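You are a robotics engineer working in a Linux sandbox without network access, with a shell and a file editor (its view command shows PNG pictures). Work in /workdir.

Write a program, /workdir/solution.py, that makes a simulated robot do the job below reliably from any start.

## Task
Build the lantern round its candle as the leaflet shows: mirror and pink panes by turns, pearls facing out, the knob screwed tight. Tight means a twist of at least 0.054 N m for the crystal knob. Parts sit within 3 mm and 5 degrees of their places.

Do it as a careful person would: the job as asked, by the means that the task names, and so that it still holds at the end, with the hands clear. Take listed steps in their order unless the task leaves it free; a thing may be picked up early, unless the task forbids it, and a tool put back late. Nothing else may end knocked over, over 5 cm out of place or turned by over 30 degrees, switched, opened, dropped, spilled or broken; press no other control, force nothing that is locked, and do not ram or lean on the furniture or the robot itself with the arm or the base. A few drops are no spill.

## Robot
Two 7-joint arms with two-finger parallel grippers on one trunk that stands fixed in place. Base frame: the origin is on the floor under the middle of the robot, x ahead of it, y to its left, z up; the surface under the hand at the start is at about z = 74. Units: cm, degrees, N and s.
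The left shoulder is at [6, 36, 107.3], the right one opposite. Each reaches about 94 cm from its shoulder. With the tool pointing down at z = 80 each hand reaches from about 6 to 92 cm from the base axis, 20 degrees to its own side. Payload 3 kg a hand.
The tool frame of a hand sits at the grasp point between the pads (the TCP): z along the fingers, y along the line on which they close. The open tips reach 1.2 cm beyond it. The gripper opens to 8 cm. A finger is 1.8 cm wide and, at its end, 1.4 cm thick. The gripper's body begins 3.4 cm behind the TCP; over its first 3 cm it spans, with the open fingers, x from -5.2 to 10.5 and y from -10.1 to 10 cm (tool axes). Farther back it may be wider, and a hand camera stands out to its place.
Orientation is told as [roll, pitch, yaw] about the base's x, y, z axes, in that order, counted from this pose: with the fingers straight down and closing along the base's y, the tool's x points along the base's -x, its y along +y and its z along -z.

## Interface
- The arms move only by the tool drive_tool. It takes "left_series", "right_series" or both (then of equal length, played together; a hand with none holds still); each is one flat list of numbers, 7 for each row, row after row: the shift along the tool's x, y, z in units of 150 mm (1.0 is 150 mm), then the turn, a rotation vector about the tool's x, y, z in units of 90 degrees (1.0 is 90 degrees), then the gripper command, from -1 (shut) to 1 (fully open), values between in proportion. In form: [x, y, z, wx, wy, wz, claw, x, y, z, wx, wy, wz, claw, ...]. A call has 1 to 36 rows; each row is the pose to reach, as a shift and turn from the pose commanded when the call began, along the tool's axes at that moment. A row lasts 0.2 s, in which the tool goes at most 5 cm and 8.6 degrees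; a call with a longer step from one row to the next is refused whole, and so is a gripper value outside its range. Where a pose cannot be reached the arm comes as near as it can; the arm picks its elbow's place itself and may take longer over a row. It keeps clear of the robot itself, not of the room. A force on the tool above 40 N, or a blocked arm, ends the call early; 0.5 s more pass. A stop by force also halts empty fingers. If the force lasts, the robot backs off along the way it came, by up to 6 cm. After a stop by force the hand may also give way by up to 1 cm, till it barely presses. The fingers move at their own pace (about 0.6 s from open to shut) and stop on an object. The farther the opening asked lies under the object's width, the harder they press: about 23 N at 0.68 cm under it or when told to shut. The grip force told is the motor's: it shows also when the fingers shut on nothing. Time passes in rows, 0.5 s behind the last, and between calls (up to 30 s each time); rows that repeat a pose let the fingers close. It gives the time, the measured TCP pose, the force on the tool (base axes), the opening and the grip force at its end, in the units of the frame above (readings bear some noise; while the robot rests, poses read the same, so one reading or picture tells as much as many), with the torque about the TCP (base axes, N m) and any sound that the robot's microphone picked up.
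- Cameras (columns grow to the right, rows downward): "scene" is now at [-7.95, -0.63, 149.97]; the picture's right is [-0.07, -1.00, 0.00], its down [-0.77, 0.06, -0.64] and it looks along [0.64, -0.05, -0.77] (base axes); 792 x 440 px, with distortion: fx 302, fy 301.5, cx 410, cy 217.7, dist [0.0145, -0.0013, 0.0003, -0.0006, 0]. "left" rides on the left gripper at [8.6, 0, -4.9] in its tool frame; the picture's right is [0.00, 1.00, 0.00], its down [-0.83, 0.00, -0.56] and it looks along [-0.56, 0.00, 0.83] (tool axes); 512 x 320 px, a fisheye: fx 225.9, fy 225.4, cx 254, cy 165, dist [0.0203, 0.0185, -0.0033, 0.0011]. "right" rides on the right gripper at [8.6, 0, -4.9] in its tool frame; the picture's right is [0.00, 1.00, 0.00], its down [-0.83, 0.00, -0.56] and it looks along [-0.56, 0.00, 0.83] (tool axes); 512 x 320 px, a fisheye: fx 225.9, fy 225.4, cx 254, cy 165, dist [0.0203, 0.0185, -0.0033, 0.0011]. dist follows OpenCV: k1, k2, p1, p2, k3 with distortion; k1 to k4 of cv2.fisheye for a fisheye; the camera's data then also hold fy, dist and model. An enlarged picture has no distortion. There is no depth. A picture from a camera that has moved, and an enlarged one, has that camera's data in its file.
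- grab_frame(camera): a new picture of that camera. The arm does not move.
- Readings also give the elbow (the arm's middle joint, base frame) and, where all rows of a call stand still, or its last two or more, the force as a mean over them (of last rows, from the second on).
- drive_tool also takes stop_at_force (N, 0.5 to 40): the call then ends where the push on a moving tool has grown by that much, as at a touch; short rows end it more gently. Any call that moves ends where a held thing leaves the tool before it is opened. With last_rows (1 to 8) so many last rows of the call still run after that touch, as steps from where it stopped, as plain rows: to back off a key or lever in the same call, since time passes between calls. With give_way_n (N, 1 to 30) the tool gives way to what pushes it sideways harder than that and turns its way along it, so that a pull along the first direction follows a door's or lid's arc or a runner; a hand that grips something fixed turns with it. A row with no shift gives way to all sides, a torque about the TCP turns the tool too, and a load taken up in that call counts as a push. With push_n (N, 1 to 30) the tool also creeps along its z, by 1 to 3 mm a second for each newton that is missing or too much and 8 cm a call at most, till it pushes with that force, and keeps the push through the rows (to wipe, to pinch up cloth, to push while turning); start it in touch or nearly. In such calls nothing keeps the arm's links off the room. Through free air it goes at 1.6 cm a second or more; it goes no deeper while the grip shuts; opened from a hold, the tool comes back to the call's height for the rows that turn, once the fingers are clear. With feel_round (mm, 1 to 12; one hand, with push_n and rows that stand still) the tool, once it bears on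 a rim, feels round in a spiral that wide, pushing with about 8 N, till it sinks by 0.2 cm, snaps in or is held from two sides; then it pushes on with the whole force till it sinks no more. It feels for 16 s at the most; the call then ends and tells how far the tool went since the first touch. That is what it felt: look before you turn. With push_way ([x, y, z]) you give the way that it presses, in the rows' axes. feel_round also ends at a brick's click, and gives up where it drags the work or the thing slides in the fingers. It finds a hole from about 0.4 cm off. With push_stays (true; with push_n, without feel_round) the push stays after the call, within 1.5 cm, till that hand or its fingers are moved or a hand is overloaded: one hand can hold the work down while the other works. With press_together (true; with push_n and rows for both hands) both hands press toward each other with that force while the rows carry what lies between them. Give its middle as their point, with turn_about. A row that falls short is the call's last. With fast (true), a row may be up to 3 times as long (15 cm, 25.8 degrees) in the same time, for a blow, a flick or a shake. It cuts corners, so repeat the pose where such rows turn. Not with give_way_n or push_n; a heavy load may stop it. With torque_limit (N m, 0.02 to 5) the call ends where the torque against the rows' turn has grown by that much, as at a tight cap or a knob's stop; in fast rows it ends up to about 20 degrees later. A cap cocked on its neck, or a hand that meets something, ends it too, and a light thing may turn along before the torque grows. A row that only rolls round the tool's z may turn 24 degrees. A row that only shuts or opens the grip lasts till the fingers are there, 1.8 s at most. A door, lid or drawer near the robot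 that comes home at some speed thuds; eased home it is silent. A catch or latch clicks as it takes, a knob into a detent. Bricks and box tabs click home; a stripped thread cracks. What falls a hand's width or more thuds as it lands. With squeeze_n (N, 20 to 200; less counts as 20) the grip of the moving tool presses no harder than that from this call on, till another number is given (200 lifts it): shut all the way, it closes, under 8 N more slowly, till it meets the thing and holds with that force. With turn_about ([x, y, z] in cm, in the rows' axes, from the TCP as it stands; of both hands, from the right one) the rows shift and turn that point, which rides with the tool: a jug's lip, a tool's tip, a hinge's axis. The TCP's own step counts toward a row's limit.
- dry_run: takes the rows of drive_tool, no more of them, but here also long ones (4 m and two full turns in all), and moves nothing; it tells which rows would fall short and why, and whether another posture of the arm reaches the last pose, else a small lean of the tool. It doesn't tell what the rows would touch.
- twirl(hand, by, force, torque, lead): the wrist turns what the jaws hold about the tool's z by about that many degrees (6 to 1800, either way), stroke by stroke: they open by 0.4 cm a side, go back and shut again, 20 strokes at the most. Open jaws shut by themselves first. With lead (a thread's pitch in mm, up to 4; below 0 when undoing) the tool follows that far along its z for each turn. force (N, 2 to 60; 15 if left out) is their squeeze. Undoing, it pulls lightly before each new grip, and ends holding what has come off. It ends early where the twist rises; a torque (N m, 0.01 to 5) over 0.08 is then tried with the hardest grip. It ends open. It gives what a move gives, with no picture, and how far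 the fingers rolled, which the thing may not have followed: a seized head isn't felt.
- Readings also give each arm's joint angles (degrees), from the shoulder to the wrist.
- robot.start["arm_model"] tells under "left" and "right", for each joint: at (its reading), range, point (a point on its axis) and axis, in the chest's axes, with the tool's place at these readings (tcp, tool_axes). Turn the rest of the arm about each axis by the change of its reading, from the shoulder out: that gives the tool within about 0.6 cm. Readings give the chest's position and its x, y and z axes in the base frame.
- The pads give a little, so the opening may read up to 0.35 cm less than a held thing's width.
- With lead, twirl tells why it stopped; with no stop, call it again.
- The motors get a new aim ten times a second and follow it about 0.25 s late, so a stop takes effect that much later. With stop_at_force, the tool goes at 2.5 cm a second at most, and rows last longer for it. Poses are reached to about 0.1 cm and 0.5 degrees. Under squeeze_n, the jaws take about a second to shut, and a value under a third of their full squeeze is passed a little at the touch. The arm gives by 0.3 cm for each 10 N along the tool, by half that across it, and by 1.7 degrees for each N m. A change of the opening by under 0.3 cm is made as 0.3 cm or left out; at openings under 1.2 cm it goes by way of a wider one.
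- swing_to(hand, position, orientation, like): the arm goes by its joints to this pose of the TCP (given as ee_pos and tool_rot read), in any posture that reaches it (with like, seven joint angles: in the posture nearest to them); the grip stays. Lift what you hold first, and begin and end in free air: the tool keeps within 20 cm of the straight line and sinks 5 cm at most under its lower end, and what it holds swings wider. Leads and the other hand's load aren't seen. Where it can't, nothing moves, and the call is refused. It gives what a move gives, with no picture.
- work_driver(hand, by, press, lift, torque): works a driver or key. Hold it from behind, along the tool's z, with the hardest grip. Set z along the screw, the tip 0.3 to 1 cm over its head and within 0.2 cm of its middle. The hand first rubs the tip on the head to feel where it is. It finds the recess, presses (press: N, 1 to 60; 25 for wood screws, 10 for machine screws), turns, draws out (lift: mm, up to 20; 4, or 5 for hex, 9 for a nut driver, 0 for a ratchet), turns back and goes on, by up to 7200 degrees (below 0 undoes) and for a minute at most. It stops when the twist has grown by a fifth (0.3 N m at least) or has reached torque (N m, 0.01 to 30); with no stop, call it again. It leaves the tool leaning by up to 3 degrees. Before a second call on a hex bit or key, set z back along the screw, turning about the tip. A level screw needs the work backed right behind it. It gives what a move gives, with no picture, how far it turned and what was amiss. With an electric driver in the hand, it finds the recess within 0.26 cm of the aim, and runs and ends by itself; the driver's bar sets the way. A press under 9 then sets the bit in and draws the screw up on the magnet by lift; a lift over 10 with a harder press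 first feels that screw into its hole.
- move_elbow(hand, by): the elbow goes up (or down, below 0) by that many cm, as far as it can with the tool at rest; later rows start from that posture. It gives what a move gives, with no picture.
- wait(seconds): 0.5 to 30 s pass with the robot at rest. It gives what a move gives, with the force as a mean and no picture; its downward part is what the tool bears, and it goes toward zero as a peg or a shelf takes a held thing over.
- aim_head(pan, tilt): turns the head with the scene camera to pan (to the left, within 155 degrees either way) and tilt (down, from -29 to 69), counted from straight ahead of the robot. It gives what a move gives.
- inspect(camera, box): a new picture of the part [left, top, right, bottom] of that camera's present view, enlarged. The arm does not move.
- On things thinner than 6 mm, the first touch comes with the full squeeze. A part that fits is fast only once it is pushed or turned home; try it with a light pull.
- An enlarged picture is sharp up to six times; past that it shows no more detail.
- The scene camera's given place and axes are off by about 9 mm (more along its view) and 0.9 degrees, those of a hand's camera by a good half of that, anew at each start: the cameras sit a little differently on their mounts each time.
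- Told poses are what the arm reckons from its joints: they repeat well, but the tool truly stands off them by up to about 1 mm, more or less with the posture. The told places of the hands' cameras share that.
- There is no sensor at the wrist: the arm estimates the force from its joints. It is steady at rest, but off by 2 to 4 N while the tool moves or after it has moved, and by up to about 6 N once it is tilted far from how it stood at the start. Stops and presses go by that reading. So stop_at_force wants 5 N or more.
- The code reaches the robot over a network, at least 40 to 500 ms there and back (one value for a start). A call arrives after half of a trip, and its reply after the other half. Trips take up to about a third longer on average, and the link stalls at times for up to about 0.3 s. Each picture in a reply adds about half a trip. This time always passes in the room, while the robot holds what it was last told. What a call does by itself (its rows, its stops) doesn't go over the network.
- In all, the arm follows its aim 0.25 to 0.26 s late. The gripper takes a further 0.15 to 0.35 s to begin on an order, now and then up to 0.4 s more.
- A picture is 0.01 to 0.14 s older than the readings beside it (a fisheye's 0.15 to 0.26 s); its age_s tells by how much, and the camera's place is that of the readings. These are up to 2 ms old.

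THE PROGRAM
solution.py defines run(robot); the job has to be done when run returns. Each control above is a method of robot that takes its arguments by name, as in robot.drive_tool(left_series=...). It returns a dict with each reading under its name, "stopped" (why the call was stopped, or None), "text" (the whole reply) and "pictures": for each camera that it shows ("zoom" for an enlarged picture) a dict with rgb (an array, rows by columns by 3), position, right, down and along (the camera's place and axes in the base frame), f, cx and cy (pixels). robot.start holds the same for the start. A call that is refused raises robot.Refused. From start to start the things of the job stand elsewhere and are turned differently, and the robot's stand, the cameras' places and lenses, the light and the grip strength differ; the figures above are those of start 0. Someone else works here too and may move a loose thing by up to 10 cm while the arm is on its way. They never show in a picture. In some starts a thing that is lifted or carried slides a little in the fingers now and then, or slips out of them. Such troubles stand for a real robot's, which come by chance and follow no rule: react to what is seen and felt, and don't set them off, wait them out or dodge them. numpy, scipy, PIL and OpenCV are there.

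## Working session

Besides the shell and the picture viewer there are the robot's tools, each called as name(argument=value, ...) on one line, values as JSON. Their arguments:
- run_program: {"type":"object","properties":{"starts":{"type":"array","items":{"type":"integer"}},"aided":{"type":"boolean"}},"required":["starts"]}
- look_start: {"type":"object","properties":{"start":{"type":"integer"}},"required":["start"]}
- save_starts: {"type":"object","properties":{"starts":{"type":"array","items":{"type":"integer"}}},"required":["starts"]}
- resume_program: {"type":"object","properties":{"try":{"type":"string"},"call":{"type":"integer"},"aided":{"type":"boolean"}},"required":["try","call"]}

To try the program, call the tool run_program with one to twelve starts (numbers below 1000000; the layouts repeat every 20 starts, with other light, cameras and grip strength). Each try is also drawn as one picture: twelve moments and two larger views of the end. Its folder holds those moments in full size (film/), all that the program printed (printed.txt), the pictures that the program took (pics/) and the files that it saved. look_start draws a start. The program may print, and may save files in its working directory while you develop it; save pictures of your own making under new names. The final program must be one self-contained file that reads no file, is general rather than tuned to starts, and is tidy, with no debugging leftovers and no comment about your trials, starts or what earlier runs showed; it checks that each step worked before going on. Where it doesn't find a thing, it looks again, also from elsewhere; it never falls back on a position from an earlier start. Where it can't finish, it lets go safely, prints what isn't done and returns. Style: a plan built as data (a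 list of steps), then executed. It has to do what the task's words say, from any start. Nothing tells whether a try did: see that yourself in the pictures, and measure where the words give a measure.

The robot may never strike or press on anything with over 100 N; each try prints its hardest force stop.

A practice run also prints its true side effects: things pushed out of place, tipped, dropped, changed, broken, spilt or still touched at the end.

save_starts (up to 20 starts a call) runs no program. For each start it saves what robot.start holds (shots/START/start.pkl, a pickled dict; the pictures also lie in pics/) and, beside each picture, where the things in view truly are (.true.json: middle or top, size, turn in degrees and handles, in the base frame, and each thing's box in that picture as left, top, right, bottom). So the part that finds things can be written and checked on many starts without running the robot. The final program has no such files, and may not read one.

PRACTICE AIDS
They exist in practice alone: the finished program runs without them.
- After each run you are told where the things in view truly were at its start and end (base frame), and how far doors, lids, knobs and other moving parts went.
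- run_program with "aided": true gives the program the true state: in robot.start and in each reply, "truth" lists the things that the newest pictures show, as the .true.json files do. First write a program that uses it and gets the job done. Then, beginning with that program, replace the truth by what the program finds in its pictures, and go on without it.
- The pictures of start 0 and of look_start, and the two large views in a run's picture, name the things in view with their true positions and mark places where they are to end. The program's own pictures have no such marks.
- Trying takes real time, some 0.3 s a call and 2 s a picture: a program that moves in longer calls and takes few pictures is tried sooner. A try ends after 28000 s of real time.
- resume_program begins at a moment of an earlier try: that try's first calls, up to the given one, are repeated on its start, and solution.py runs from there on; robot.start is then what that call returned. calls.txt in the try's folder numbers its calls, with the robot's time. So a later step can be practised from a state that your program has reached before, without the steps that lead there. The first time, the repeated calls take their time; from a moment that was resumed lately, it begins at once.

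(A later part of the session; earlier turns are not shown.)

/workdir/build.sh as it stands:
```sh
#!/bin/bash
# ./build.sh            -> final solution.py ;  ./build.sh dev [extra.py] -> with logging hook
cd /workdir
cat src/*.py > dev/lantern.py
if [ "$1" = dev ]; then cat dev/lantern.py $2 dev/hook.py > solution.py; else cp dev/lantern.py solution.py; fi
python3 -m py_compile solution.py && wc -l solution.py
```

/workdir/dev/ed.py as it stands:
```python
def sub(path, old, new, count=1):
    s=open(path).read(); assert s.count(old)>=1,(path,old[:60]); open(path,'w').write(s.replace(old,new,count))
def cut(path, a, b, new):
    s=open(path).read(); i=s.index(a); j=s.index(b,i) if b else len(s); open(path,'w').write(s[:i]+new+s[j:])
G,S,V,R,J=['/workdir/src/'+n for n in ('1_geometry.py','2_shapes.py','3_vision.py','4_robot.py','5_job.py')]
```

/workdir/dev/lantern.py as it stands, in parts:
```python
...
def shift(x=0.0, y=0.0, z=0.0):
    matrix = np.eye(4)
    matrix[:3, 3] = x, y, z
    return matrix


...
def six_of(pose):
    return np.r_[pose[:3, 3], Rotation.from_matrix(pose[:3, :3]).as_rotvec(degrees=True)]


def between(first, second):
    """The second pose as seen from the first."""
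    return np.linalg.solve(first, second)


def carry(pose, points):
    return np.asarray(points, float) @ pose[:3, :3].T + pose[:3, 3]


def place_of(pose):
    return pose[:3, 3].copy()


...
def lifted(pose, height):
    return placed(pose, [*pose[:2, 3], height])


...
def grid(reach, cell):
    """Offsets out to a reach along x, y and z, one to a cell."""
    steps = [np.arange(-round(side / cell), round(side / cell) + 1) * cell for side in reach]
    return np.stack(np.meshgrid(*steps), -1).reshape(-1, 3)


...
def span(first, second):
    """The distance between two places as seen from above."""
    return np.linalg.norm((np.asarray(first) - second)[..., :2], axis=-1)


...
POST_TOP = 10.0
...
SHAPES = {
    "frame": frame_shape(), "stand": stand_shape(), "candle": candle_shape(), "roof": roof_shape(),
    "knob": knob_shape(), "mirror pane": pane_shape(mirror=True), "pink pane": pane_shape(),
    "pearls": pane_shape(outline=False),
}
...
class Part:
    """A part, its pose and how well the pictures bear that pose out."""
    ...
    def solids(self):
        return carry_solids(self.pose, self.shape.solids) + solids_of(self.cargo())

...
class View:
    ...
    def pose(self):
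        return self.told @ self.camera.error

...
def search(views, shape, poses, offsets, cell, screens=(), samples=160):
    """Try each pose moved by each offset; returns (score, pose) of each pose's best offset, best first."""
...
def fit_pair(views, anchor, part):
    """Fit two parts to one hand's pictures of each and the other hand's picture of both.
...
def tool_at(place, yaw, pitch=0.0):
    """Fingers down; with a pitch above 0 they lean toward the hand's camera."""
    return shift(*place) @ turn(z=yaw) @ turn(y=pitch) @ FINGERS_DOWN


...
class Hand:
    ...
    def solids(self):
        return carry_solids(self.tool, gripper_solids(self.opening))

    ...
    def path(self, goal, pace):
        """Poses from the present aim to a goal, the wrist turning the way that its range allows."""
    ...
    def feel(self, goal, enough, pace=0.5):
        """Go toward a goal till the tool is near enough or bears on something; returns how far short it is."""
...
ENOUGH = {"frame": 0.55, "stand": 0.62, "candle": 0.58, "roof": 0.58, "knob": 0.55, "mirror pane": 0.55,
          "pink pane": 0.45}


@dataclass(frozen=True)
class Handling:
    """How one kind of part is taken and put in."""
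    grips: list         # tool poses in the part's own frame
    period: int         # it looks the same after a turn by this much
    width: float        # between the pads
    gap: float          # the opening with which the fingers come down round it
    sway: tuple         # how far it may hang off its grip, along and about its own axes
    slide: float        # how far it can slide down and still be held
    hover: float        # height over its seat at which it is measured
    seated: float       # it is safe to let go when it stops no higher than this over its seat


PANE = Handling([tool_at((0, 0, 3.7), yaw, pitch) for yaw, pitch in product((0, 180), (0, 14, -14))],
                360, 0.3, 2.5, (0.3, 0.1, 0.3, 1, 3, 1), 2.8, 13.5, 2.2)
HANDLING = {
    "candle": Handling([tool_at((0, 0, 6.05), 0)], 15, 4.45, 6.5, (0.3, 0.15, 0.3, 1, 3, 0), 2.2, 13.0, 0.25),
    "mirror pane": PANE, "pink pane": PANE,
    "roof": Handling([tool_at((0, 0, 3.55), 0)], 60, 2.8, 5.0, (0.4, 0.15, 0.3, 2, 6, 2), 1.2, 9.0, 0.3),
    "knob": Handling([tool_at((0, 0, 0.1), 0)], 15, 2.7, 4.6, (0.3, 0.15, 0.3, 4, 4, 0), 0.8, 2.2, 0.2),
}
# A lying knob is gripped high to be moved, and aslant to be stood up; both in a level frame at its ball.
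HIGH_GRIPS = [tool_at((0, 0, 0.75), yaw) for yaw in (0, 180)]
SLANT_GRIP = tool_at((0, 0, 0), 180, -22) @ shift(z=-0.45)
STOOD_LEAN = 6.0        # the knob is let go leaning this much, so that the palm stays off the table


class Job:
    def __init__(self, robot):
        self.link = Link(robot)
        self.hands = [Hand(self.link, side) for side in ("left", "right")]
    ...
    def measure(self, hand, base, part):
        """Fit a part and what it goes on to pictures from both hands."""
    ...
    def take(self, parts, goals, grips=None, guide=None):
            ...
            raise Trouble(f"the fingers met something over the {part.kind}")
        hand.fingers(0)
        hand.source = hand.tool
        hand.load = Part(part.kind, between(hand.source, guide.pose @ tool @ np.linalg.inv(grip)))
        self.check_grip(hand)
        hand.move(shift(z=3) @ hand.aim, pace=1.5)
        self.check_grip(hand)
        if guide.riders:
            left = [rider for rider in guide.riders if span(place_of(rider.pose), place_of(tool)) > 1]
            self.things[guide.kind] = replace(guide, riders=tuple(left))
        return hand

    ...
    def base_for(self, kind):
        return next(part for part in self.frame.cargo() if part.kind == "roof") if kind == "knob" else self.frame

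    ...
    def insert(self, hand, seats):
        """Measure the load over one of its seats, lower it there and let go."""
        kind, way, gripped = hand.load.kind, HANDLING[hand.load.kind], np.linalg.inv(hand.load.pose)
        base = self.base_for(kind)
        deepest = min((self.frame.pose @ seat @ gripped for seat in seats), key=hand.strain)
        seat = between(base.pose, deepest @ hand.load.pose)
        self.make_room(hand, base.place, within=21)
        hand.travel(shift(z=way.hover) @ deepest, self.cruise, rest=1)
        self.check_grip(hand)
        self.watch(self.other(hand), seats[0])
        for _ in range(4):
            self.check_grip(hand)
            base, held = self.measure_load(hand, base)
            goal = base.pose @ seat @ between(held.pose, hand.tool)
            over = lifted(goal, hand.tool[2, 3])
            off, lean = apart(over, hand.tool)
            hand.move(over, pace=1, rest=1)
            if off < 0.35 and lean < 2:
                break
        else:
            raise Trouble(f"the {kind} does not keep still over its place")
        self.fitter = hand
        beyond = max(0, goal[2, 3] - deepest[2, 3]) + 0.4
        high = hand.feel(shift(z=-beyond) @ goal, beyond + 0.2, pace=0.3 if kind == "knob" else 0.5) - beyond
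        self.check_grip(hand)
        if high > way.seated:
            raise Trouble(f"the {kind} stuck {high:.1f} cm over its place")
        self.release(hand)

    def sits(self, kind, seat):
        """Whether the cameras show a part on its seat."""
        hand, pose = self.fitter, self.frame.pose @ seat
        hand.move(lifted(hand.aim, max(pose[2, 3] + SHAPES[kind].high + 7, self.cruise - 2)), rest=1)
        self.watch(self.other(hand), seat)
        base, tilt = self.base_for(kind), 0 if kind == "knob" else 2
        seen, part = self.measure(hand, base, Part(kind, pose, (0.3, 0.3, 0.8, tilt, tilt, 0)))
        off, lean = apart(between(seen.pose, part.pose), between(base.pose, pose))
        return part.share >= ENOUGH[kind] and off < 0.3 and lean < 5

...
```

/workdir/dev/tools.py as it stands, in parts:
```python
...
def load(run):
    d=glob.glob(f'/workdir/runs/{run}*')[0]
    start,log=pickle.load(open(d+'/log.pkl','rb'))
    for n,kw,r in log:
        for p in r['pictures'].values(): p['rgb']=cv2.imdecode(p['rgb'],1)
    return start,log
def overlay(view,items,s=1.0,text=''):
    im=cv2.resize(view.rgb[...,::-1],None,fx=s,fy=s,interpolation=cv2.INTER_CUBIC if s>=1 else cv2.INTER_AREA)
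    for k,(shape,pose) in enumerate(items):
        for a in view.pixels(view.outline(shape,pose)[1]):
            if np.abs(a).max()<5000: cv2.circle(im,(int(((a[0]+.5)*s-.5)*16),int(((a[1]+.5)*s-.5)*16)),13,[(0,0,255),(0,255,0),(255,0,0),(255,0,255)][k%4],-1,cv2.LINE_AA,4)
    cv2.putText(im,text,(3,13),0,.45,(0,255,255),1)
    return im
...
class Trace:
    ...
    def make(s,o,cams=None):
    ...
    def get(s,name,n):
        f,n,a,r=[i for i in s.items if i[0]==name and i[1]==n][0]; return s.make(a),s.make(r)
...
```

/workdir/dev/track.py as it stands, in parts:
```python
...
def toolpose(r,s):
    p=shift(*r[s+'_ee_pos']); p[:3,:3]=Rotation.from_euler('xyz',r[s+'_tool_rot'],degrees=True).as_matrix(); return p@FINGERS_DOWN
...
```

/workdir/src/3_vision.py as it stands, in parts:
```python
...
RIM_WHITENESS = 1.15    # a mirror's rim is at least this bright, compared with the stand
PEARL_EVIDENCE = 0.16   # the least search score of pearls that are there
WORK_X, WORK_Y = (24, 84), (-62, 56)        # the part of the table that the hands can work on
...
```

```bash
cd /workdir && sed -i 's/PEARL_EVIDENCE = 0.16  /PEARL_EVIDENCE = 0.2   /' src/3_vision.py && ./build.sh dev dev/trace.py && grep -n "\[2[2-5][0-9]\]" runs/015_start46/out.txt | head -30; python3 - <<'E'
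import sys; sys.path.insert(0,'/workdir/dev')
from tools import *
T=Trace('015_start46')
a,r=T.get('fit_pair',238)
views,anchor,part=a
print(six_of(between(part.pose,r[1].pose)), r[1].share, r[1].count, [ (x.kind) for x in anchor.riders])
ims=[]
for v in views:
    ims.append(overlay(v,[(part.shape,r[1].pose)],1.0))
    ims.append(v.rgb[...,::-1])
for i,im in enumerate(ims): cv2.imwrite(f'/tmp/i{i}.png',im); print(im.shape)
E
cat dev/mont.py; python3 dev/mont.py m.png 2 1.0 /tmp/i2.png /tmp/i3.png /tmp/i4.png /tmp/i5.png
```

```text
1469 solution.py
69:   [227] fit_pair 1.5s: frame 0.87/912 err -0.01 0.03 0.05 yaw 0.0 tilt 0.0/0 | pink pane 0.60/501 err -0.04 0.06 -1.81 yaw 0.8 tilt 1.5/0
70:   [229] feel left x1 short 0.36 (enough 2.35) at [71.1   4.25 84.29] t 339.3
71:   [238] fit_pair 1.3s: frame 0.86/888 err -0.00 0.05 0.04 yaw 0.1 tilt 0.0/0 | pink pane 0.68/456 err 0.02 -0.37 0.39 yaw 0.0 tilt 0.4/0
73:   [246] fit_pair 1.5s: frame 0.85/914 err 0.03 0.04 0.07 yaw 0.1 tilt 0.0/0 | pink pane 0.67/459 err 0.11 -0.33 0.35 yaw 0.0 tilt 0.6/0
74:   [251] home_in 0.3s: stand 0.96/217 err -0.06 0.03 -0.00 yaw -0.2 tilt 0.0/0
75:   [253] feel left x1 short 0.08 (enough 0.30) at [51.18 30.57 83.68] t 367.2
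[-0.24 -0.33  0.34 -0.2   0.31  0.  ] 0.6798245614035088 456 ['candle', 'mirror pane', 'mirror pane', 'mirror pane']
(512, 512, 3)
(512, 512, 3)
(512, 512, 3)
(512, 512, 3)
(512, 512, 3)
(512, 512, 3)
import sys, cv2, numpy as np
def mont(files, out, cols=2, scale=1.0, label=True):
    ims=[cv2.imread(f) if isinstance(f,str) else f for f in files]
    ims=[cv2.resize(i,None,fx=scale,fy=scale,interpolation=cv2.INTER_AREA if scale<1 else cv2.INTER_CUBIC) for i in ims]
    H=max(i.shape[0] for i in ims); W=max(i.shape[1] for i in ims)
    rows=(len(ims)+cols-1)//cols
    M=np.zeros((rows*H,cols*W,3),np.uint8)
    for k,i in enumerate(ims):
        r,c=divmod(k,cols); M[r*H:r*H+i.shape[0],c*W:c*W+i.shape[1]]=i
        if label and isinstance(files[k],str): cv2.putText(M,'/'.join(files[k].split('/')[-3::2])[-28:],(c*W+3,r*H+12),0,0.4,(0,255,255),1)
    cv2.imwrite(out,M)
if __name__=='__main__':
    mont(sys.argv[4:],sys.argv[1],int(sys.argv[2]),float(sys.argv[3]))
```

View /workdir/m.png

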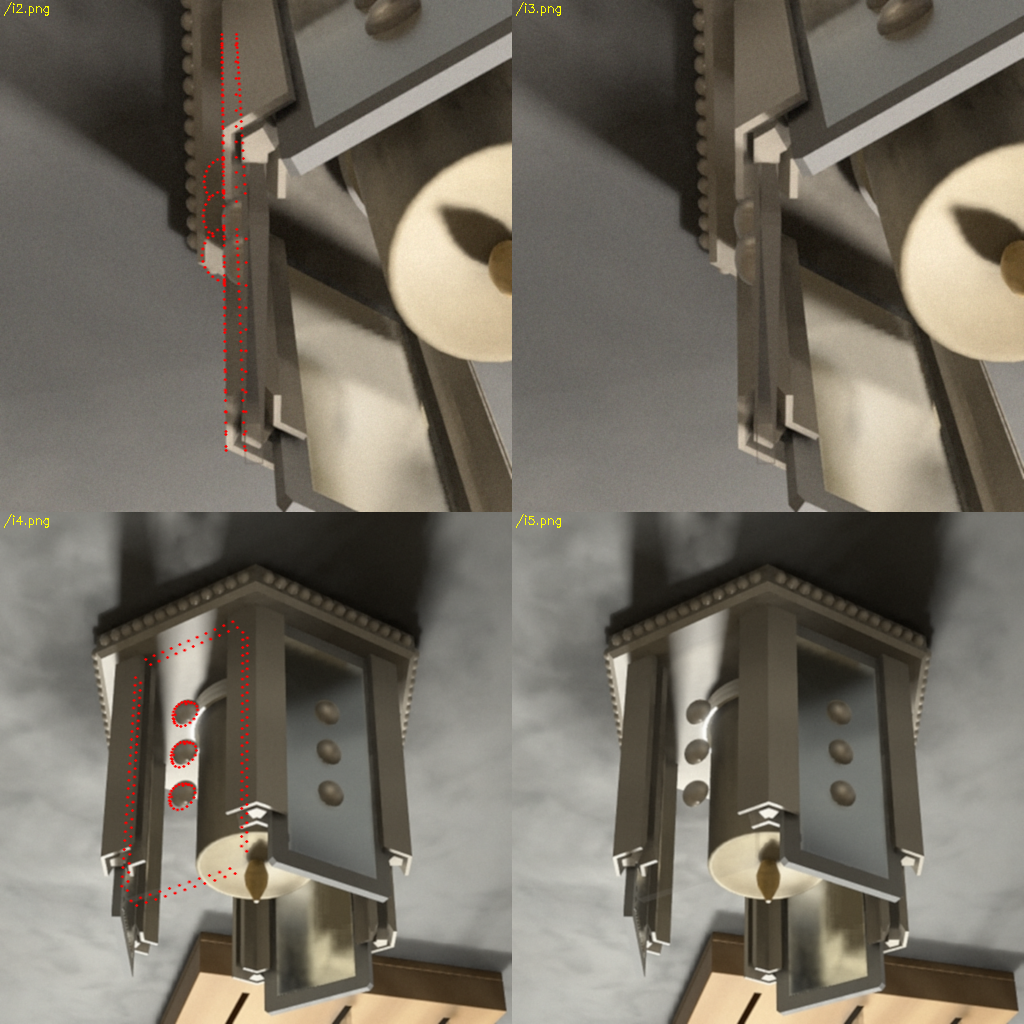

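```bash
cd /workdir && cat > dev/seats.py <<'E'
import sys,os; sys.path.insert(0,'/workdir/dev')
from tools import *
import lantern
from multiprocessing import Pool
def one(d):
    T=Trace(os.path.basename(d)); out=[]; prev=None
    for f,n,a,r in T.items:
        if f!='fit_pair' or 'pane' not in a[2]['kind']: continue
        if a[2]['doubt'][2]!=0.8: prev=(n,a); continue
        seat=between(a[1]['pose'],a[2]['pose'])
        for tag,(m,b) in (('full',(n,a)),)+((('empty',prev),) if prev else ()):
            views,anchor,_=T.make(b)
            part=Part(a[2]['kind'],anchor.pose@seat,(0.1,0.03,0.8,0,0,0))
            base,p=fit_pair(views,anchor,part)
            off=six_of(between(base.pose@seat,p.pose))
            sc=[search([v],SHAPES['pearls'],[p.pose],grid((.1,.1,.1),.1),.1,base.solids())[0][0] for v in views[1:]]
            whole=search(views[1:],p.shape,[p.pose],np.zeros((1,3)),.1,base.solids())[0][0]
            face=between(p.pose,views[2].pose)[1,3]<0
            out.append((tag,p.kind,p.share,np.linalg.norm(off[:3]),*sc,whole,face,f'{os.path.basename(d)}:{m}'))
        prev=None
    return out
with Pool(2) as P: R=sum(P.map(one,sorted(d for p in sys.argv[1].split(',') for d in glob.glob(f'/workdir/runs/{p}*') if os.path.exists(d+'/trace.pkl'))),[])
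pickle.dump(R,open('/tmp/seats.pkl','wb'))
for k in ('mirror pane','pink pane'):
  for tag in ('full','empty'):
   for face in (True,False):
    r=[x for x in R if x[0]==tag and x[1]==k and x[7]==face]; A=np.array([x[2:7] for x in r])
    if r: print(k,tag,face,len(r),'min',A.min(0),'med',np.median(A,0),'max',A.max(0), r[A[:,0].argmin()][-1] if tag=='full' else r[A[:,0].argmax()][-1])
E
time python3 dev/seats.py 015,014
```

```text
mirror pane full True 20 min [0.76 0.02 0.2  0.25 0.4 ] med [0.88 0.04 0.43 0.37 0.46] max [0.92 0.07 0.56 0.47 0.54] 014_start42:174
mirror pane full False 35 min [0.62 0.01 0.14 0.   0.37] med [0.83 0.04 0.31 0.02 0.46] max [0.96 0.18 0.46 0.09 0.55] 014_start56:205
mirror pane empty True 20 min [0.31 0.27 0.16 0.   0.11] med [0.42 0.7  0.21 0.03 0.16] max [0.54 0.97 0.35 0.09 0.24] 015_start49:193
mirror pane empty False 35 min [ 0.29  0.01  0.13 -0.    0.11] med [0.43 0.6  0.24 0.04 0.19] max [0.64 1.39 0.37 0.12 0.37] 015_start53:135
pink pane full True 31 min [0.49 0.02 0.21 0.06 0.18] med [0.74 0.06 0.38 0.36 0.3 ] max [0.85 0.55 0.53 0.54 0.4 ] 015_start55:270
pink pane full False 17 min [0.55 0.02 0.28 0.3  0.25] med [0.77 0.06 0.42 0.42 0.34] max [0.84 0.08 0.52 0.55 0.4 ] 015_start57:267
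pink pane empty True 29 min [0.28 0.18 0.15 0.02 0.09] med [0.51 0.67 0.25 0.08 0.15] max [0.61 0.93 0.39 0.14 0.26] 015_start58:221
pink pane empty False 17 min [0.27 0.27 0.14 0.01 0.05] med [0.48 0.63 0.26 0.09 0.15] max [0.6  0.99 0.36 0.2  0.22] 014_start56:255
real	2m35.617s
user	5m4.036s
sys	0m2.756s
```

```bash
cd /workdir && python3 - <<'E'
import pickle,numpy as np
np.set_printoptions(precision=2,suppress=True,linewidth=170)
R=pickle.load(open('/tmp/seats.pkl','rb'))
for k in ('pink pane','mirror pane'):
    print(k,'full weakest'); 
    for x in sorted([x for x in R if x[0]=='full' and x[1]==k],key=lambda x:x[6])[:6]: print(np.array(x[2:7]),x[7],x[8])
    print('empty nearest')
    for x in sorted([x for x in R if x[0]=='empty' and x[1]==k],key=lambda x:x[3])[:6]: print(np.array(x[2:7]),x[7],x[8])
E
grep -n "\[2[4-9][0-9]\]\|^  [a-z]\|^Done" runs/015_start55/out.txt | cut -c1-190 | sed -n 1,40p
```

```text
pink pane full weakest
[0.49 0.55 0.29 0.06 0.18] True 015_start55:270
[0.5  0.49 0.21 0.33 0.22] True 015_start55:261
[0.69 0.07 0.37 0.25 0.22] True 015_start57:336
[0.66 0.06 0.22 0.4  0.22] True 015_start46:246
[0.73 0.04 0.3  0.28 0.23] True 014_start54:234
[0.75 0.02 0.28 0.3  0.23] True 015_start57:238
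empty nearest
[0.58 0.18 0.33 0.09 0.19] True 014_start43:240
[0.35 0.22 0.17 0.07 0.12] True 015_start57:325
[0.38 0.22 0.16 0.06 0.14] True 015_start57:227
[0.29 0.27 0.24 0.01 0.15] False 015_start59:255
[0.49 0.31 0.36 0.02 0.16] False 015_start60:269
[0.28 0.34 0.2  0.05 0.13] True 014_start54:223
mirror pane full weakest
[0.73 0.04 0.3  0.01 0.37] False 015_start57:149
[0.83 0.02 0.34 0.42 0.4 ] True 015_start46:178
[0.82 0.02 0.3  0.3  0.41] True 014_start54:174
[0.75 0.06 0.21 0.02 0.41] False 015_start46:208
[0.62 0.18 0.42 0.06 0.41] False 014_start56:205
[0.81 0.04 0.3  0.   0.42] False 015_start50:140
empty nearest
[0.43 0.01 0.19 0.06 0.11] False 014_start44:192
[0.37 0.14 0.23 0.06 0.14] False 015_start49:133
[ 0.56  0.14  0.24 -0.    0.2 ] False 015_start58:133
[0.43 0.17 0.29 0.08 0.16] False 014_start42:192
[0.45 0.21 0.22 0.02 0.22] False 015_start59:195
[0.48 0.26 0.18 0.02 0.26] False 014_start44:134
13:Done: look the table over
22:Done: measure how the right camera sits
31:Done: measure how the left camera sits
39:Done: stand the candle in the ring
54:Done: slide a mirror pane into side 1
60:Done: slide a mirror pane into side 5
66:Done: slide a mirror pane into side 3
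72:  slide a pink pane into side 0: the pink pane stuck 5.4 cm over its place
73:   [241] fit_pair 1.5s: frame 0.81/910 err -0.19 -0.08 0.02 yaw -0.3 tilt 0.0/0 | pink pane 0.57/408 err 0.00 -0.47 0.23 yaw -179.7 tilt 0.4/0
74:   [248] fit_pair 1.3s: frame 0.80/930 err -0.20 -0.09 0.02 yaw -0.2 tilt 0.0/0 | pink pane 0.51/412 err 0.01 -0.48 0.26 yaw 179.8 tilt 1.1/0
75:   [251] feel left x2 short 0.70 (enough 0.60) at [54.87 -5.17 84.15] t 366.0
76:   [261] fit_pair 1.5s: frame 0.83/879 err -0.22 -0.06 0.02 yaw -0.3 tilt 0.0/0 | pink pane 0.62/421 err 0.02 -0.60 0.52 yaw 179.8 tilt 0.7/0
77:  slide a pink pane into side 0: the pink pane does not show in its place
78:   [270] fit_pair 1.3s: frame 0.84/936 err -0.22 -0.06 0.03 yaw -0.3 tilt 0.0/0 | pink pane 0.55/308 err 0.17 -0.29 -0.42 yaw 179.8 tilt 2.1/0
79:   [275] home_in 0.3s: stand 1.00/218 err -0.16 -0.03 -0.06 yaw 0.2 tilt 0.0/0
80:   [277] feel left x1 short 0.07 (enough 0.30) at [53.25 16.75 83.58] t 395.5
81:   [288] fit_pair 1.6s: frame 0.81/937 err -0.14 -0.07 0.00 yaw -0.3 tilt 0.0/0 | pink pane 0.89/462 err -0.16 -0.10 0.02 yaw -0.5 tilt 0.4/0
82:   [291] feel left x2 short 11.05 (enough 0.60) at [54.95 -5.29 94.72] t 416.1
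83:  slide a pink pane into side 0: the pink pane stuck 10.7 cm over its place
86:  slide a pink pane into side 0: the pink pane stuck 10.6 cm over its place
89:  slide a pink pane into side 0: the pink pane stuck 10.6 cm over its place
```

```bash
cd /workdir && python3 - <<'E'
import sys; sys.path.insert(0,'dev')
from ed import *
sub(J,'''    seated: float       # it is safe to let go when it stops no higher than this over its seat
''','''    seated: float       # it is safe to let go when it stops no higher than this over its seat
    play: tuple         # how far it can be off its seat and still be in it, or on its way in
''')
sub(J,'''(0.3, 0.1, 0.3, 1, 3, 1), 2.8, 13.5, 2.2)''','''(0.3, 0.1, 0.3, 1, 3, 1), 2.8, 13.5, 2.2, (0.1, 0.03, 0.8, 0, 0, 0))''')
sub(J,'''2.2, 13.0, 0.25),''','''2.2, 13.0, 0.25,
                       (0.3, 0.3, 0.8, 2, 2, 0)),''')
sub(J,'''1.2, 9.0, 0.3),''','''1.2, 9.0, 0.6,
                     (0.3, 0.3, 0.8, 2, 2, 0)),''')
sub(J,'''0.8, 2.2, 0.2),''','''0.8, 2.2, 0.2,
                     (0.3, 0.3, 0.8, 0, 0, 0)),''')
sub(J,'''        base, tilt = self.base_for(kind), 0 if kind == "knob" else 2
        seen, part = self.measure(hand, base, Part(kind, pose, (0.3, 0.3, 0.8, tilt, tilt, 0)))''','''        base = self.base_for(kind)
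        seen, part = self.measure(hand, base, Part(kind, pose, HANDLING[kind].play))''')
sub(J,'"pink pane": 0.45}','"pink pane": 0.5}')
E
./build.sh dev dev/trace.py; python3 dev/track.py 015 2>&1 | cut -c1-170 | head -90
```

```text
1473 solution.py
015_start46
  [290] t410.8 in hand pink pane: [-0.04 -0.2   3.81] tilt 0 -> [-0.01 -0.2   3.74] tilt 3 z 97.8 
015_start47
  [327] t498.9 moved lantern roof [ 4.8  5.  -0.3] yaw -15.0->-18.0 tilt 8->5 hands {'left': 74.0, 'right': 7.2}
  [350] t533.8 in hand lantern roof: [-0.15 -0.05  2.63] tilt 5 -> [-0.17  0.01  2.66] tilt 0 z 98.7 
015_start48
015_start49
  [356] t555.5 in hand lantern roof: [-0.01 -0.09  2.49] tilt 0 -> [ 0.04 -0.02  3.07] tilt 0 z 98.6 
015_start50
  [150] t227.8 in hand mirror pane: [-0.05 -0.14  3.87] tilt 0 -> [ 0.02 -0.11  6.31] tilt 1 z 98.1 
  [151] t229.4 LOST mirror pane z 98.0 stopped in row 6 (left hand): the held thing left the tool; the commanded pose is now the measured one
  [151] t229.4 moved mirror pane [-4.   3.2 -2.9] yaw 115.0->-28.0 tilt 0->76 hands {'left': 20.4, 'right': 39.5}
  [152] t231.0 moved mirror pane [-1.1  0.6 -0.5] yaw -28.0->12.0 tilt 76->78 hands {'left': 21.3, 'right': 41.2}
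015_start52
  [157] t245.5 LOST mirror pane z 97.8 stopped in row 8 (left hand): the held thing left the tool; the commanded pose is now the measured one
  [157] t245.5 moved mirror pane [-14.    8.   -6.1] yaw 117.0->-115.0 tilt 0->89 hands {'left': 18.7, 'right': 39.7}
015_start53
  [128] t192.8 in hand mirror pane: [-0.19  0.18  3.73] tilt 0 -> [0.05 0.26 3.78] tilt 0 z 97.8 
  [158] t234.8 in hand mirror pane: [ 0.06 -0.22  3.77] tilt 0 -> [-0.14 -0.08  3.75] tilt 0 z 97.8 
  [218] t316.8 in hand pink pane: [ 0.2  -0.17  3.63] tilt 0 -> [-0.04 -0.19  3.63] tilt 0 z 97.6 
015_start55
  [222] t328.6 in hand pink pane: [ 0.11 -0.18  3.61] tilt 0 -> [ 0.11 -0.18  3.57] tilt 3 z 97.7 
  [233] t342.9 in hand pink pane: [ 0.08 -0.19  3.62] tilt 4 -> [ 0.04 -0.16  3.55] tilt 0 z 97.8 
  [319] t450.6 in hand pink pane: [-0.16 -0.16  3.64] tilt 0 -> [ 0.05 -0.21  3.67] tilt 0 z 98.1 
  [324] t457.8 moved pink pane [ 0.3 -0.2  0. ] yaw -115.0->-115.0 tilt 0->4 hands {'left': 3.6, 'right': 49.7}
  [325] t459.1 moved pink pane [-0.3  0.2 -2. ] yaw -115.0->-115.0 tilt 4->1 hands {'left': 7.1, 'right': 49.5}
015_start57
  [357] t594.9 in hand lantern roof: [0.1  0.06 2.57] tilt 7 -> [0.1  0.   2.56] tilt 0 z 98.7 
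  [437] t731.9 moved crystal knob [ 1.6 -6.6 -0.5] yaw -10.0->15.0 tilt 0->77 hands {'left': 54.8, 'right': 5.4}
  [438] t733.2 moved crystal knob [ 1.3 -2.8 -0.1] yaw 15.0->29.0 tilt 77->80 hands {'left': 60.7, 'right': 9.1}
015_start58
  [353] t509.8 in hand lantern roof: [0.11 0.02 2.56] tilt 0 -> [ 0.1  -0.01  3.1 ] tilt 1 z 98.6 
  [363] t524.8 in hand lantern roof: [0.05 0.01 3.13] tilt 0 -> [0.07 0.08 3.53] tilt 0 z 90.5 stopped in row 19 (right hand): the forc
015_start59
  [216] t334.3 in hand pink pane: [-0.1  -0.23  3.82] tilt 0 -> [-0.12 -0.21  5.42] tilt 0 z 86.6 
  [218] t340.2 in hand pink pane: [-0.09 -0.2   5.43] tilt 0 -> [-0.17 -0.16  5.76] tilt 0 z 97.9 
  [357] t554.1 in hand lantern roof: [-0.06  0.02  2.63] tilt 8 -> [-0.06 -0.04  2.57] tilt 1 z 98.7 
015_start60
  [69] t111.5 moved pillar candle [ 2.2 -6.3  0. ] yaw -86.0->-87.0 tilt 0->0 hands {'left': 83.9, 'right': 6.3}
  [368] t591.6 in hand lantern roof: [ 0.27 -0.03  2.4 ] tilt 0 -> [0.31 0.03 2.66] tilt 0 z 97.9 
  [378] t609.9 in hand lantern roof: [0.39 0.01 2.6 ] tilt 0 -> [ 0.28 -0.08  3.13] tilt 0 z 90.2 stopped in row 19 (right hand): the forc
```

```bash
cd /workdir && python3 dev/track.py 014 2>&1 | cut -c1-150 | grep -v "tilt [0-9]* -> \[[-0-9. ]*3\.[5-9][0-9 ]*\]" | head -50; python3 dev/track.py 013 2>&1 | cut -c1-150 | head -40; ls runs/015_start52 runs/015_start52/film; tail -25 runs/015_start52/printed.txt | cut -c1-200
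```

```text
014_start41
014_start42
014_start43
014_start44
014_start45
  [338] t515.5 in hand lantern roof: [0.11 0.03 2.56] tilt 8 -> [0.11 0.01 2.55] tilt 0 z 98.5 
014_start51
  [316] t495.5 in hand lantern roof: [-0.04  0.11  2.57] tilt 7 -> [-0.01  0.06  2.53] tilt 0 z 98.6 
014_start54
  [356] t541.5 in hand crystal knob: [ 1.08 -0.08  0.1 ] tilt 2 -> [ 1.09 -0.09  0.61] tilt 10 z 98.1 
014_start56
013_start33
  [303] t499.3 LOST pink pane z 86.5 None
  [303] t499.3 moved pink pane [0.  0.  1.6] yaw -83.0->-83.0 tilt 0->0 hands {'left': 6.6, 'right': 46.9}
  [312] t516.9 in hand pink pane: [ 0.02 -0.12  4.98] tilt 0 -> [-0.02 -0.15  5.22] tilt 0 z 85.7 stopped in row 26 (left hand): the force
013_start34
013_start35
013_start36
013_start37
013_start38
  [309] t454.6 moved mirror pane [ 0.1  0.1 -2. ] yaw -94.0->-96.0 tilt 4->2 hands {'left': 7.2, 'right': 56.7}
013_start39
  [321] t542.7 in hand lantern roof: [-0.16  0.03  2.68] tilt 8 -> [-0.12  0.05  2.6 ] tilt 1 z 100.1 
013_start40
runs/015_start52:
calls.txt
film
film.png
log.pkl
out.txt
pics
printed.txt
solution.py
trace.pkl

runs/015_start52/film:
00_0s.png
01_20s.png
02_48s.png
03_73s.png
04_94s.png
05_122s.png
06_154s.png
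07_193s.png
08_241s.png
09_299s.png
10_372s.png
11_455s.png
```

```bash
cd /workdir && cat > dev/slips.py <<'E'
import sys,os; sys.path.insert(0,'/workdir/dev')
from tools import *
from track import toolpose
exp={'pillar candle':2.1,'mirror pane':4.3,'pink pane':4.3,'lantern roof':2.5,'crystal knob':.6}
picks=0
for d in sorted(x for p in sys.argv[1].split(',') for x in glob.glob(f'/workdir/runs/{p}*') if os.path.exists(x+'/log.pkl')):
    st,log=pickle.load(open(d+'/log.pkl','rb')); last=st; held={}; t0={}; out=[]
    for i,(n,kw,r) in enumerate(log):
        if 'left_ee_pos' not in r or not r.get('truth') or n=='twirl': continue
        tr=r['truth']
        for s in ('left','right'):
            t=toolpose(r,s); shut=r[s+'_finger_force']>8
            if shut and r[s+'_opening']>0.1:
                o=min([o for o in tr if o['name'] in exp],key=lambda o:np.linalg.norm(carry(np.linalg.inv(t),o['centre'])-[0,0,exp[o['name']]]))
                rel=carry(np.linalg.inv(t),o['centre'])
                if s not in held: t0[s]=(r['time_s'],t[2,3]); picks+=1
                elif held[s][0]==o['name'] and rel[2]-held[s][1][2]>0.2: out.append(f"  [{i+1}] slide {o['name']} {held[s][1][2]:.2f}->{rel[2]:.2f} dt {held[s][2]-t0[s][0]:.1f}..{r['time_s']-t0[s][0]:.1f} up {held[s][3]-t0[s][1]:.1f}..{t[2,3]-t0[s][1]:.1f}")
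                held[s]=(o['name'],rel,r['time_s'],t[2,3])
            elif s in held:
                if kw.get(s+'_series',[0]*7)[6]<-.99 or s+'_series' not in kw: out.append(f"  [{i+1}] LOST {held[s][0]} dt {held[s][2]-t0[s][0]:.1f}..{r['time_s']-t0[s][0]:.1f} up {held[s][3]-t0[s][1]:.1f}..{t[2,3]-t0[s][1]:.1f}")
                del held[s]
    if out: print(os.path.basename(d)); print('\n'.join(out[:12]))
print('picks',picks)
E
python3 dev/slips.py 009,010,011,012,013,014,015
```

```text
012_start25
  [33] LOST mirror pane dt 0.0..1.2 up 0.0..3.0
012_start26
  [71] LOST pink pane dt 0.0..1.0 up 0.0..3.1
012_start27
  [44] LOST mirror pane dt 0.0..1.1 up 0.0..3.0
  [64] slide pink pane 4.33->6.34 dt 0.0..1.0 up 0.0..3.0
013_start33
  [303] LOST pink pane dt 0.0..1.2 up 0.0..3.0
  [312] slide pink pane 4.98->5.22 dt 10.0..16.0 up -2.2..-14.2
014_start54
  [356] slide crystal knob 0.10->0.61 dt 1.2..2.9 up 2.9..21.2
015_start49
  [356] slide lantern roof 2.49->3.07 dt 2.5..5.0 up 16.7..17.2
015_start50
  [150] slide mirror pane 3.87->6.31 dt 1.0..2.2 up 3.0..14.4
  [151] LOST mirror pane dt 2.2..3.8 up 14.4..14.3
015_start52
  [157] LOST mirror pane dt 2.3..4.6 up 14.5..14.3
015_start58
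  [353] slide lantern roof 2.56->3.10 dt 2.3..4.5 up 16.7..17.2
  [363] slide lantern roof 3.13->3.53 dt 15.2..19.5 up 17.3..9.1
015_start59
  [216] slide pink pane 3.82->5.42 dt 0.0..1.1 up 0.0..2.9
  [218] slide pink pane 5.43->5.76 dt 2.3..7.0 up 14.4..14.1
015_start60
  [368] slide lantern roof 2.40->2.66 dt 1.1..2.6 up 3.0..16.6
  [378] slide lantern roof 2.60->3.13 dt 16.5..20.9 up 17.2..9.0
picks 319
```

```bash
cd /workdir && python3 - <<'E'
import sys; sys.path.insert(0,'dev')
from ed import *
cut(J,'@dataclass(frozen=True)\nclass Handling','# A lying knob is gripped','''@dataclass(frozen=True)
class Handling:
    """How one kind of part is taken and put in."""
    grips: list         # tool poses in the part's own frame
    period: int         # it looks the same after a turn by this much
    width: float        # between the pads
    gap: float          # the opening with which the fingers come down round it
    sway: tuple         # how far it may hang off its grip, along and about its own axes
    slide: float        # how far it can slide down and still be held
    hover: float        # height over its seat at which it is measured
    seated: float       # it is safe to let go when it stops no more than this short
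    play: tuple         # how far it can be off its seat once it is in
    lowest: float = 0   # of the TCP over the frame's foot, while the part goes in


# A pane is gripped deep, beside its top pearl; a leaning hand needs more room and grips it over the pearl.
PANE_GRIPS = [*(tool_at((x, 0, 2.9), yaw) for x, yaw in product((1.7, -1.7), (0, 180))),
              *(tool_at((0, 0, 3.7), yaw, pitch) for yaw, pitch in product((0, 180), (14, -14)))]
PANE = Handling(PANE_GRIPS, period=360, width=0.3, gap=2.5, sway=(0.3, 0.1, 0.3, 1, 3, 1), slide=3.0, hover=13.7,
                seated=2.0, play=(0.1, 0.03, 0.8, 0, 0, 0), lowest=POST_TOP + 1.5)
HANDLING = {
    "candle": Handling([tool_at((0, 0, 6.05), 0)], period=15, width=4.45, gap=6.5, sway=(0.3, 0.15, 0.3, 1, 3, 0),
                       slide=2.2, hover=13.0, seated=0.25, play=(0.3, 0.3, 0.8, 2, 2, 0)),
    "mirror pane": PANE, "pink pane": PANE,
    "roof": Handling([tool_at((0, 0, 3.55), 0)], period=60, width=2.8, gap=5.0, sway=(0.4, 0.15, 0.3, 2, 6, 2),
                     slide=1.2, hover=9.0, seated=0.6, play=(0.3, 0.3, 0.8, 2, 2, 0)),
    "knob": Handling([tool_at((0, 0, 0.1), 0)], period=15, width=2.7, gap=4.6, sway=(0.3, 0.15, 0.3, 4, 4, 0),
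                     slide=0.8, hover=2.2, seated=0.2, play=(0.3, 0.3, 0.8, 0, 0, 0)),
}
''')
sub(J,'''        beyond = max(0, goal[2, 3] - deepest[2, 3]) + 0.4
        high = hand.feel(shift(z=-beyond) @ goal, beyond + 0.2, pace=0.3 if kind == "knob" else 0.5) - beyond
''','''        end = lifted(goal, max(min(goal[2, 3], deepest[2, 3]) - 0.4, self.level + way.lowest))
        beyond = max(0, goal[2, 3] - end[2, 3])
        high = hand.feel(end, beyond + 0.2, pace=0.3 if kind == "knob" else 0.5) - beyond
''')
sub(J,'''            left = [rider for rider in guide.riders if span(place_of(rider.pose), place_of(tool)) > 1]''','''            left = [rider for rider in guide.riders if span(place_of(rider.pose), place_of(tool)) > 3]''')
E
./build.sh dev dev/trace.py; cat dev/plan.py; sed -n 1,98p dev/mock.py | head -100
```

```text
1478 solution.py
"""planning only: which hand/pane/grip per side on each layout"""
import sys,json,glob,pickle; sys.path.insert(0,'/workdir/dev')
from tools import *
class Rb:
    def __init__(s,k): s.start=pickle.load(open(f'/workdir/shots/{k}/start.pkl','rb'))
def plan(k,order,dx=0,dy=0,dyaw=0):
    T=json.load(open(glob.glob(f'/workdir/shots/{k}/pics/*scene*.true.json')[0]))['things']; D={o['name']:o for o in T}
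    at=lambda n,z:shift(dx,dy)@shift(*D[n]['centre'][:2],z)@turn(z=D[n]['yaw']+dyaw)
    job=Job(Rb(k)); S=at('pane stand',74)@turn(z=-dyaw)
    job.things={'frame':Part('frame',at('lantern frame',74),riders=(Part('candle',shift(z=1.2)),)),'stand':Part('stand',S,riders=tuple(Part('mirror pane' if x<0 else 'pink pane',shift(x,y,5.9)) for x,y in STAND_SLOTS))}
    job.number_sides(heading(job.frame.place-job.hands[0].shoulder)-30,job.frame.riders); out=[]; worst=-99
    for kind,side in order:
        seat=turn(z=30+60*side)@shift(GROOVE,0,6.5)@turn(z=90); goal=job.frame.pose@seat
        hand,part,grip=job.choose([p for p in job.things['stand'].cargo() if p.kind==kind],PANE.grips,[goal])
        st=[hand.stretch(lifted(p@grip,98)) for p in (part.pose,goal)]; worst=max(worst,*st)
        sr=[hand.strain(p@grip) for p in (part.pose,goal)]
        near=[replace(p,riders=()) for t in job.things.values() for p in (t,*t.cargo()) if apart(p.pose,part.pose)[0]>1]
        room=min(p.room(carry(q@grip,HAND_HULL)) for p in near for q in (part.pose,goal))
        out.append(f'{hand.side[0]}{180-tilt_of(grip):.0f} {st[0]:.1f}/{st[1]:.1f} s{sr[0]:.0f}/{sr[1]:.0f}'+(f' room {room:.1f}' if room<1 else ''))
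        s=job.things['stand']; job.things['stand']=replace(s,riders=tuple(r for r in s.riders if apart(s.pose@r.pose,part.pose)[0]>1))
        job.things['frame']=replace(job.frame,riders=(*job.frame.riders,Part(kind,seat)))
    return worst,out
A=[('mirror pane',s) for s in (1,5,3)]+[('pink pane',s) for s in (0,2,4)]
B=[('mirror pane',s) for s in (0,2,4)]+[('pink pane',s) for s in (1,5,3)]
if __name__=='__main__':
    for k in (2,4,5,11,12,13,14,16):
        for o in (A,B): w,o=plan(k,o); print(k,f'{w:.1f}',' | '.join(o[:2]+o[3:5]))
    for k in (14,16):
        for y in range(10,60,10): w,o=plan(k,A,0,0,y); print(k,y,f'{w:.1f}',' | '.join(o[:2]+o[3:5]))
"""Kinematic stand-in with wireframe pictures, for testing the program's logic."""
import sys, os, pickle, importlib.util, numpy as np, cv2
spec=importlib.util.spec_from_file_location('sol','/workdir/solution.py'); S=importlib.util.module_from_spec(spec); sys.modules['sol']=S; spec.loader.exec_module(S)
from sol import *
inv=np.linalg.inv
class Mock:
    class Refused(Exception): pass
    def __init__(s,k,events=()):
        st=pickle.load(open(f'/workdir/shots/{k}/start.pkl','rb')); s.st=st; s.events=dict(events); s.grips=0
        import json,glob
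        T=json.load(open(glob.glob(f'/workdir/shots/{k}/pics/*scene*.true.json')[0])); T={o['name']:o for o in T['things']}
        at=lambda n,z:shift(*T[n]['centre'][:2],z)@turn(z=T[n]['yaw'])
        s.parts=[Part('frame',at('lantern frame',74)),Part('stand',at('pane stand',74)),Part('candle',at('pillar candle',75)),Part('roof',at('lantern roof',77.8))]
        s.parts.append(Part('knob',at('crystal knob',76.3)@turn(z=180)@turn(y=80) if T['crystal knob']['tilt']>45 else at('crystal knob',77.35)))
        for x,y in STAND_SLOTS: s.parts.append(Part('mirror pane' if x<0 else 'pink pane',s.parts[1].pose@shift(x,y,5.9)))
        s.tool={};s.mount={};s.open={};s.held={};s.err={}
        rng=np.random.default_rng(k); s.rng=rng
        for h in ('left','right'):
            p=shift(*st[h+'_ee_pos']); p[:3,:3]=Rotation.from_euler('xyz',st[h+'_tool_rot'],degrees=True).as_matrix(); s.tool[h]=p@FINGERS_DOWN
            s.mount[h]=between(s.tool[h],camera_pose(st['pictures'][h])); s.open[h]=8.; s.held[h]=None; s.err[h]=nudge(rng.normal(size=6)*.35)
        s.err['scene']=nudge(rng.normal(size=6)*.5); s.turned=0
        s.start=dict(st,truth=s.truth())
    def truth(s):
        out=[]
        for p in s.parts:
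            out.append(dict(name=S._NAMES[p.kind],centre=carry(p.pose,S._MID[p.kind]),tilt=round(tilt_of(p.pose)),yaw=heading(p.pose[:,2])+180 if tilt_of(p.pose)>45 else heading(p.pose[:,0])))
        return out
    def reply(s,stopped=None):
        r=dict(stopped=stopped,text='',time_s=0,pictures={},truth=s.truth())
        for h,sg in (('left',1),('right',-1)):
            t=s.tool[h]; r[h+'_ee_pos']=place_of(t); r[h+'_tool_rot']=Rotation.from_matrix((t@FINGERS_DOWN)[:3,:3]).as_euler('xyz',degrees=True)
            r[h+'_opening']=s.open[h]; r[h+'_finger_force']=30 if s.held[h] else 0
            easy=heading(place_of(t)-[6,36*sg,0])-45*sg
            r[h+'_joint angles']=[0]*6+[-45+sg*wrap(yaw_and_lean(t)[0]-easy)]
        return r
    def rest(s,p):
        F=s.parts[0]; d=span(p.place,F.place)
        if d<7: return 74+{'candle':1.2,'roof':12,'knob':18.95}.get(p.kind,6.5)
        return {'candle':75,'roof':77.8,'knob':77.35 if tilt_of(p.pose)<45 else 76.3}.get(p.kind,79.9)
    def settle(s,p):
        if p.kind=='knob' and tilt_of(p.pose)<20: p.pose=shift(*p.place)
        p.pose=placed(p.pose,[*p.place[:2],min(p.place[2],s.rest(p))])
    def drive_tool(s,stop_at_force=None,torque_limit=None,**kw):
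        (key,rows),=[(k,v) for k,v in kw.items() if 'series' in k]; h=key.split('_')[0]; rows=np.array(rows).reshape(-1,7); t0=s.tool[h]
        assert len(rows)<=36 and np.abs(rows[:,6]).max()<=1
        if torque_limit and s.turned>2100: return s.reply('the torque grew by the amount asked')
        for row in rows:
            t=t0@nudge(row[:6]*[15,15,15,90,90,90]); step=six_of(between(s.tool[h],t))
            assert np.linalg.norm(step[:3])<=5.001 and np.linalg.norm(step[3:])<=8.6,step
            s.tool[h]=t; gap=(row[6]+1)*4
            if s.held[h] and gap>s.open[h]: s.settle(s.held[h][0]); s.held[h]=None
            if not s.held[h]:
                s.open[h]=gap
                if gap==0:
                    for p in s.parts[2:]:
                        if np.linalg.norm(carry(p.pose,place_of(HANDLING[p.kind].grips[0]))-place_of(t))<1:
                            s.held[h]=[p,between(t,p.pose)]; s.open[h]=HANDLING[p.kind].width-.06; s.grips+=1
            if s.held[h]:
                p,rel=s.held[h]; p.pose=t@rel
                ev=s.events.get(s.grips)
                if ev=='slide' and p.place[2]>s.rest(p)+1.5: s.held[h][1]=between(t,shift(z=-1.5)@p.pose); del s.events[s.grips]
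                if ev=='slip' and p.place[2]>s.rest(p)+1.2: s.held[h]=None; s.open[h]=0; s.settle(p); del s.events[s.grips]; return s.reply('the held thing left the tool')
                if ev=='frame' and p.place[2]>s.rest(p)+2:
                    D=shift(-5,4)@shift(*s.parts[0].place)@turn(z=12)@shift(*-s.parts[0].place); del s.events[s.grips]
                    for q in [q for q in s.parts if q is not p and span(q.place,s.parts[0].place)<7]: q.pose=D@q.pose
                under=s.rest(p)-p.place[2]
                if stop_at_force and under>0:
                    s.tool[h]=shift(z=under)@t; p.pose=shift(z=under)@p.pose; return s.reply('the force changed by as much as was asked')
        return s.reply()
    def wait(s,seconds): return s.reply()
    def aim_head(s,pan,tilt): return s.reply()
    def swing_to(s,hand,position,orientation,like=None):
        p=shift(*position); p[:3,:3]=Rotation.from_euler('xyz',orientation,degrees=True).as_matrix(); s.tool[hand]=p@FINGERS_DOWN; return s.reply()
    def grab_frame(s,camera): return dict(stopped=None,text='',pictures={camera:s.st['pictures'][camera]})
    def twirl(s,hand,by,force,torque,lead):
        go=min(900,2150-s.turned); s.turned+=go; k=s.parts[4]; k.pose=shift(z=-go/3600)@k.pose; s.open[hand]=4.1; s.held[hand]=None
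        return dict(s.reply('the twist at the wrist rose to the torque asked for' if go<900 else None),**{'fingers rolled':go})
    def inspect(s,camera,box):
        L=s.st['pictures'][camera]; told=camera_pose(L) if camera=='scene' else s.tool[camera]@s.mount[camera]
        px=np.array([(x,y) for x in (box[0],box[2]) for y in (box[1],box[3])],float); u=(px-[L['cx'],L['cy']])/L['f']
        if camera!='scene': r=np.linalg.norm(u,axis=1,keepdims=True); u=u/r*np.tan(np.minimum(r,1.2))
        W=792 if camera=='scene' else 512; lo,hi=u.min(0),u.max(0); f=W/(hi-lo).max(); size=np.ceil((hi-lo)*f).astype(int)
        pic=dict(rgb=np.zeros((size[1],size[0],3),np.uint8),position=place_of(told),right=told[:3,0],down=told[:3,1],along=told[:3,2],f=f,cx=-lo[0]*f,cy=-lo[1]*f)
        cam=Camera(camera,L); cam.error=s.err[camera]; v=View.__new__(View); S._vi(v,pic,cam,[x for h in s.tool for x in carry_solids(s.tool[h],gripper_solids(s.open[h]))])
        im=np.full((size[1],size[0]),120.,np.float32); yy,xx=np.mgrid[-4:5,-4:5]
        for p in s.parts:
            rows,pts,nor=v.outline(p.shape,p.pose,solids_of(q for q in s.parts if q is not p))
            for a,n,c in zip(v.pixels(pts),nor,rows[:,6]):
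                i=a.round().astype(int)
                if (i>4).all() and (i<size-5).all():
                    dx,dy=xx+i[0]-a[0],yy+i[1]-a[1]; d=dx*n[0]+dy*n[1]; t=dx*n[1]-dy*n[0]
                    im[i[1]-4:i[1]+5,i[0]-4:i[0]+5]+=(c or 1)*25*np.tanh(d*1.5)*np.exp(-(d/3.5)**2-(t/3.5)**2)
        pic['rgb']=np.clip(im[...,None]+s.rng.normal(size=(*im.shape,3)),0,255).astype(np.uint8)
        return dict(stopped=None,text='',pictures={'zoom':pic},truth=s.truth())
if __name__=='__main__':
    os.makedirs('/tmp/mock'+sys.argv[1],exist_ok=True); os.chdir('/tmp/mock'+sys.argv[1])
    m=Mock(int(sys.argv[1]),[(int(e.split(':')[0]),e.split(':')[1]) for e in sys.argv[2:]]); S.run(m)
    for p in m.parts[2:]: print(p.kind,six_of(between(m.parts[0].pose,p.pose)))
```

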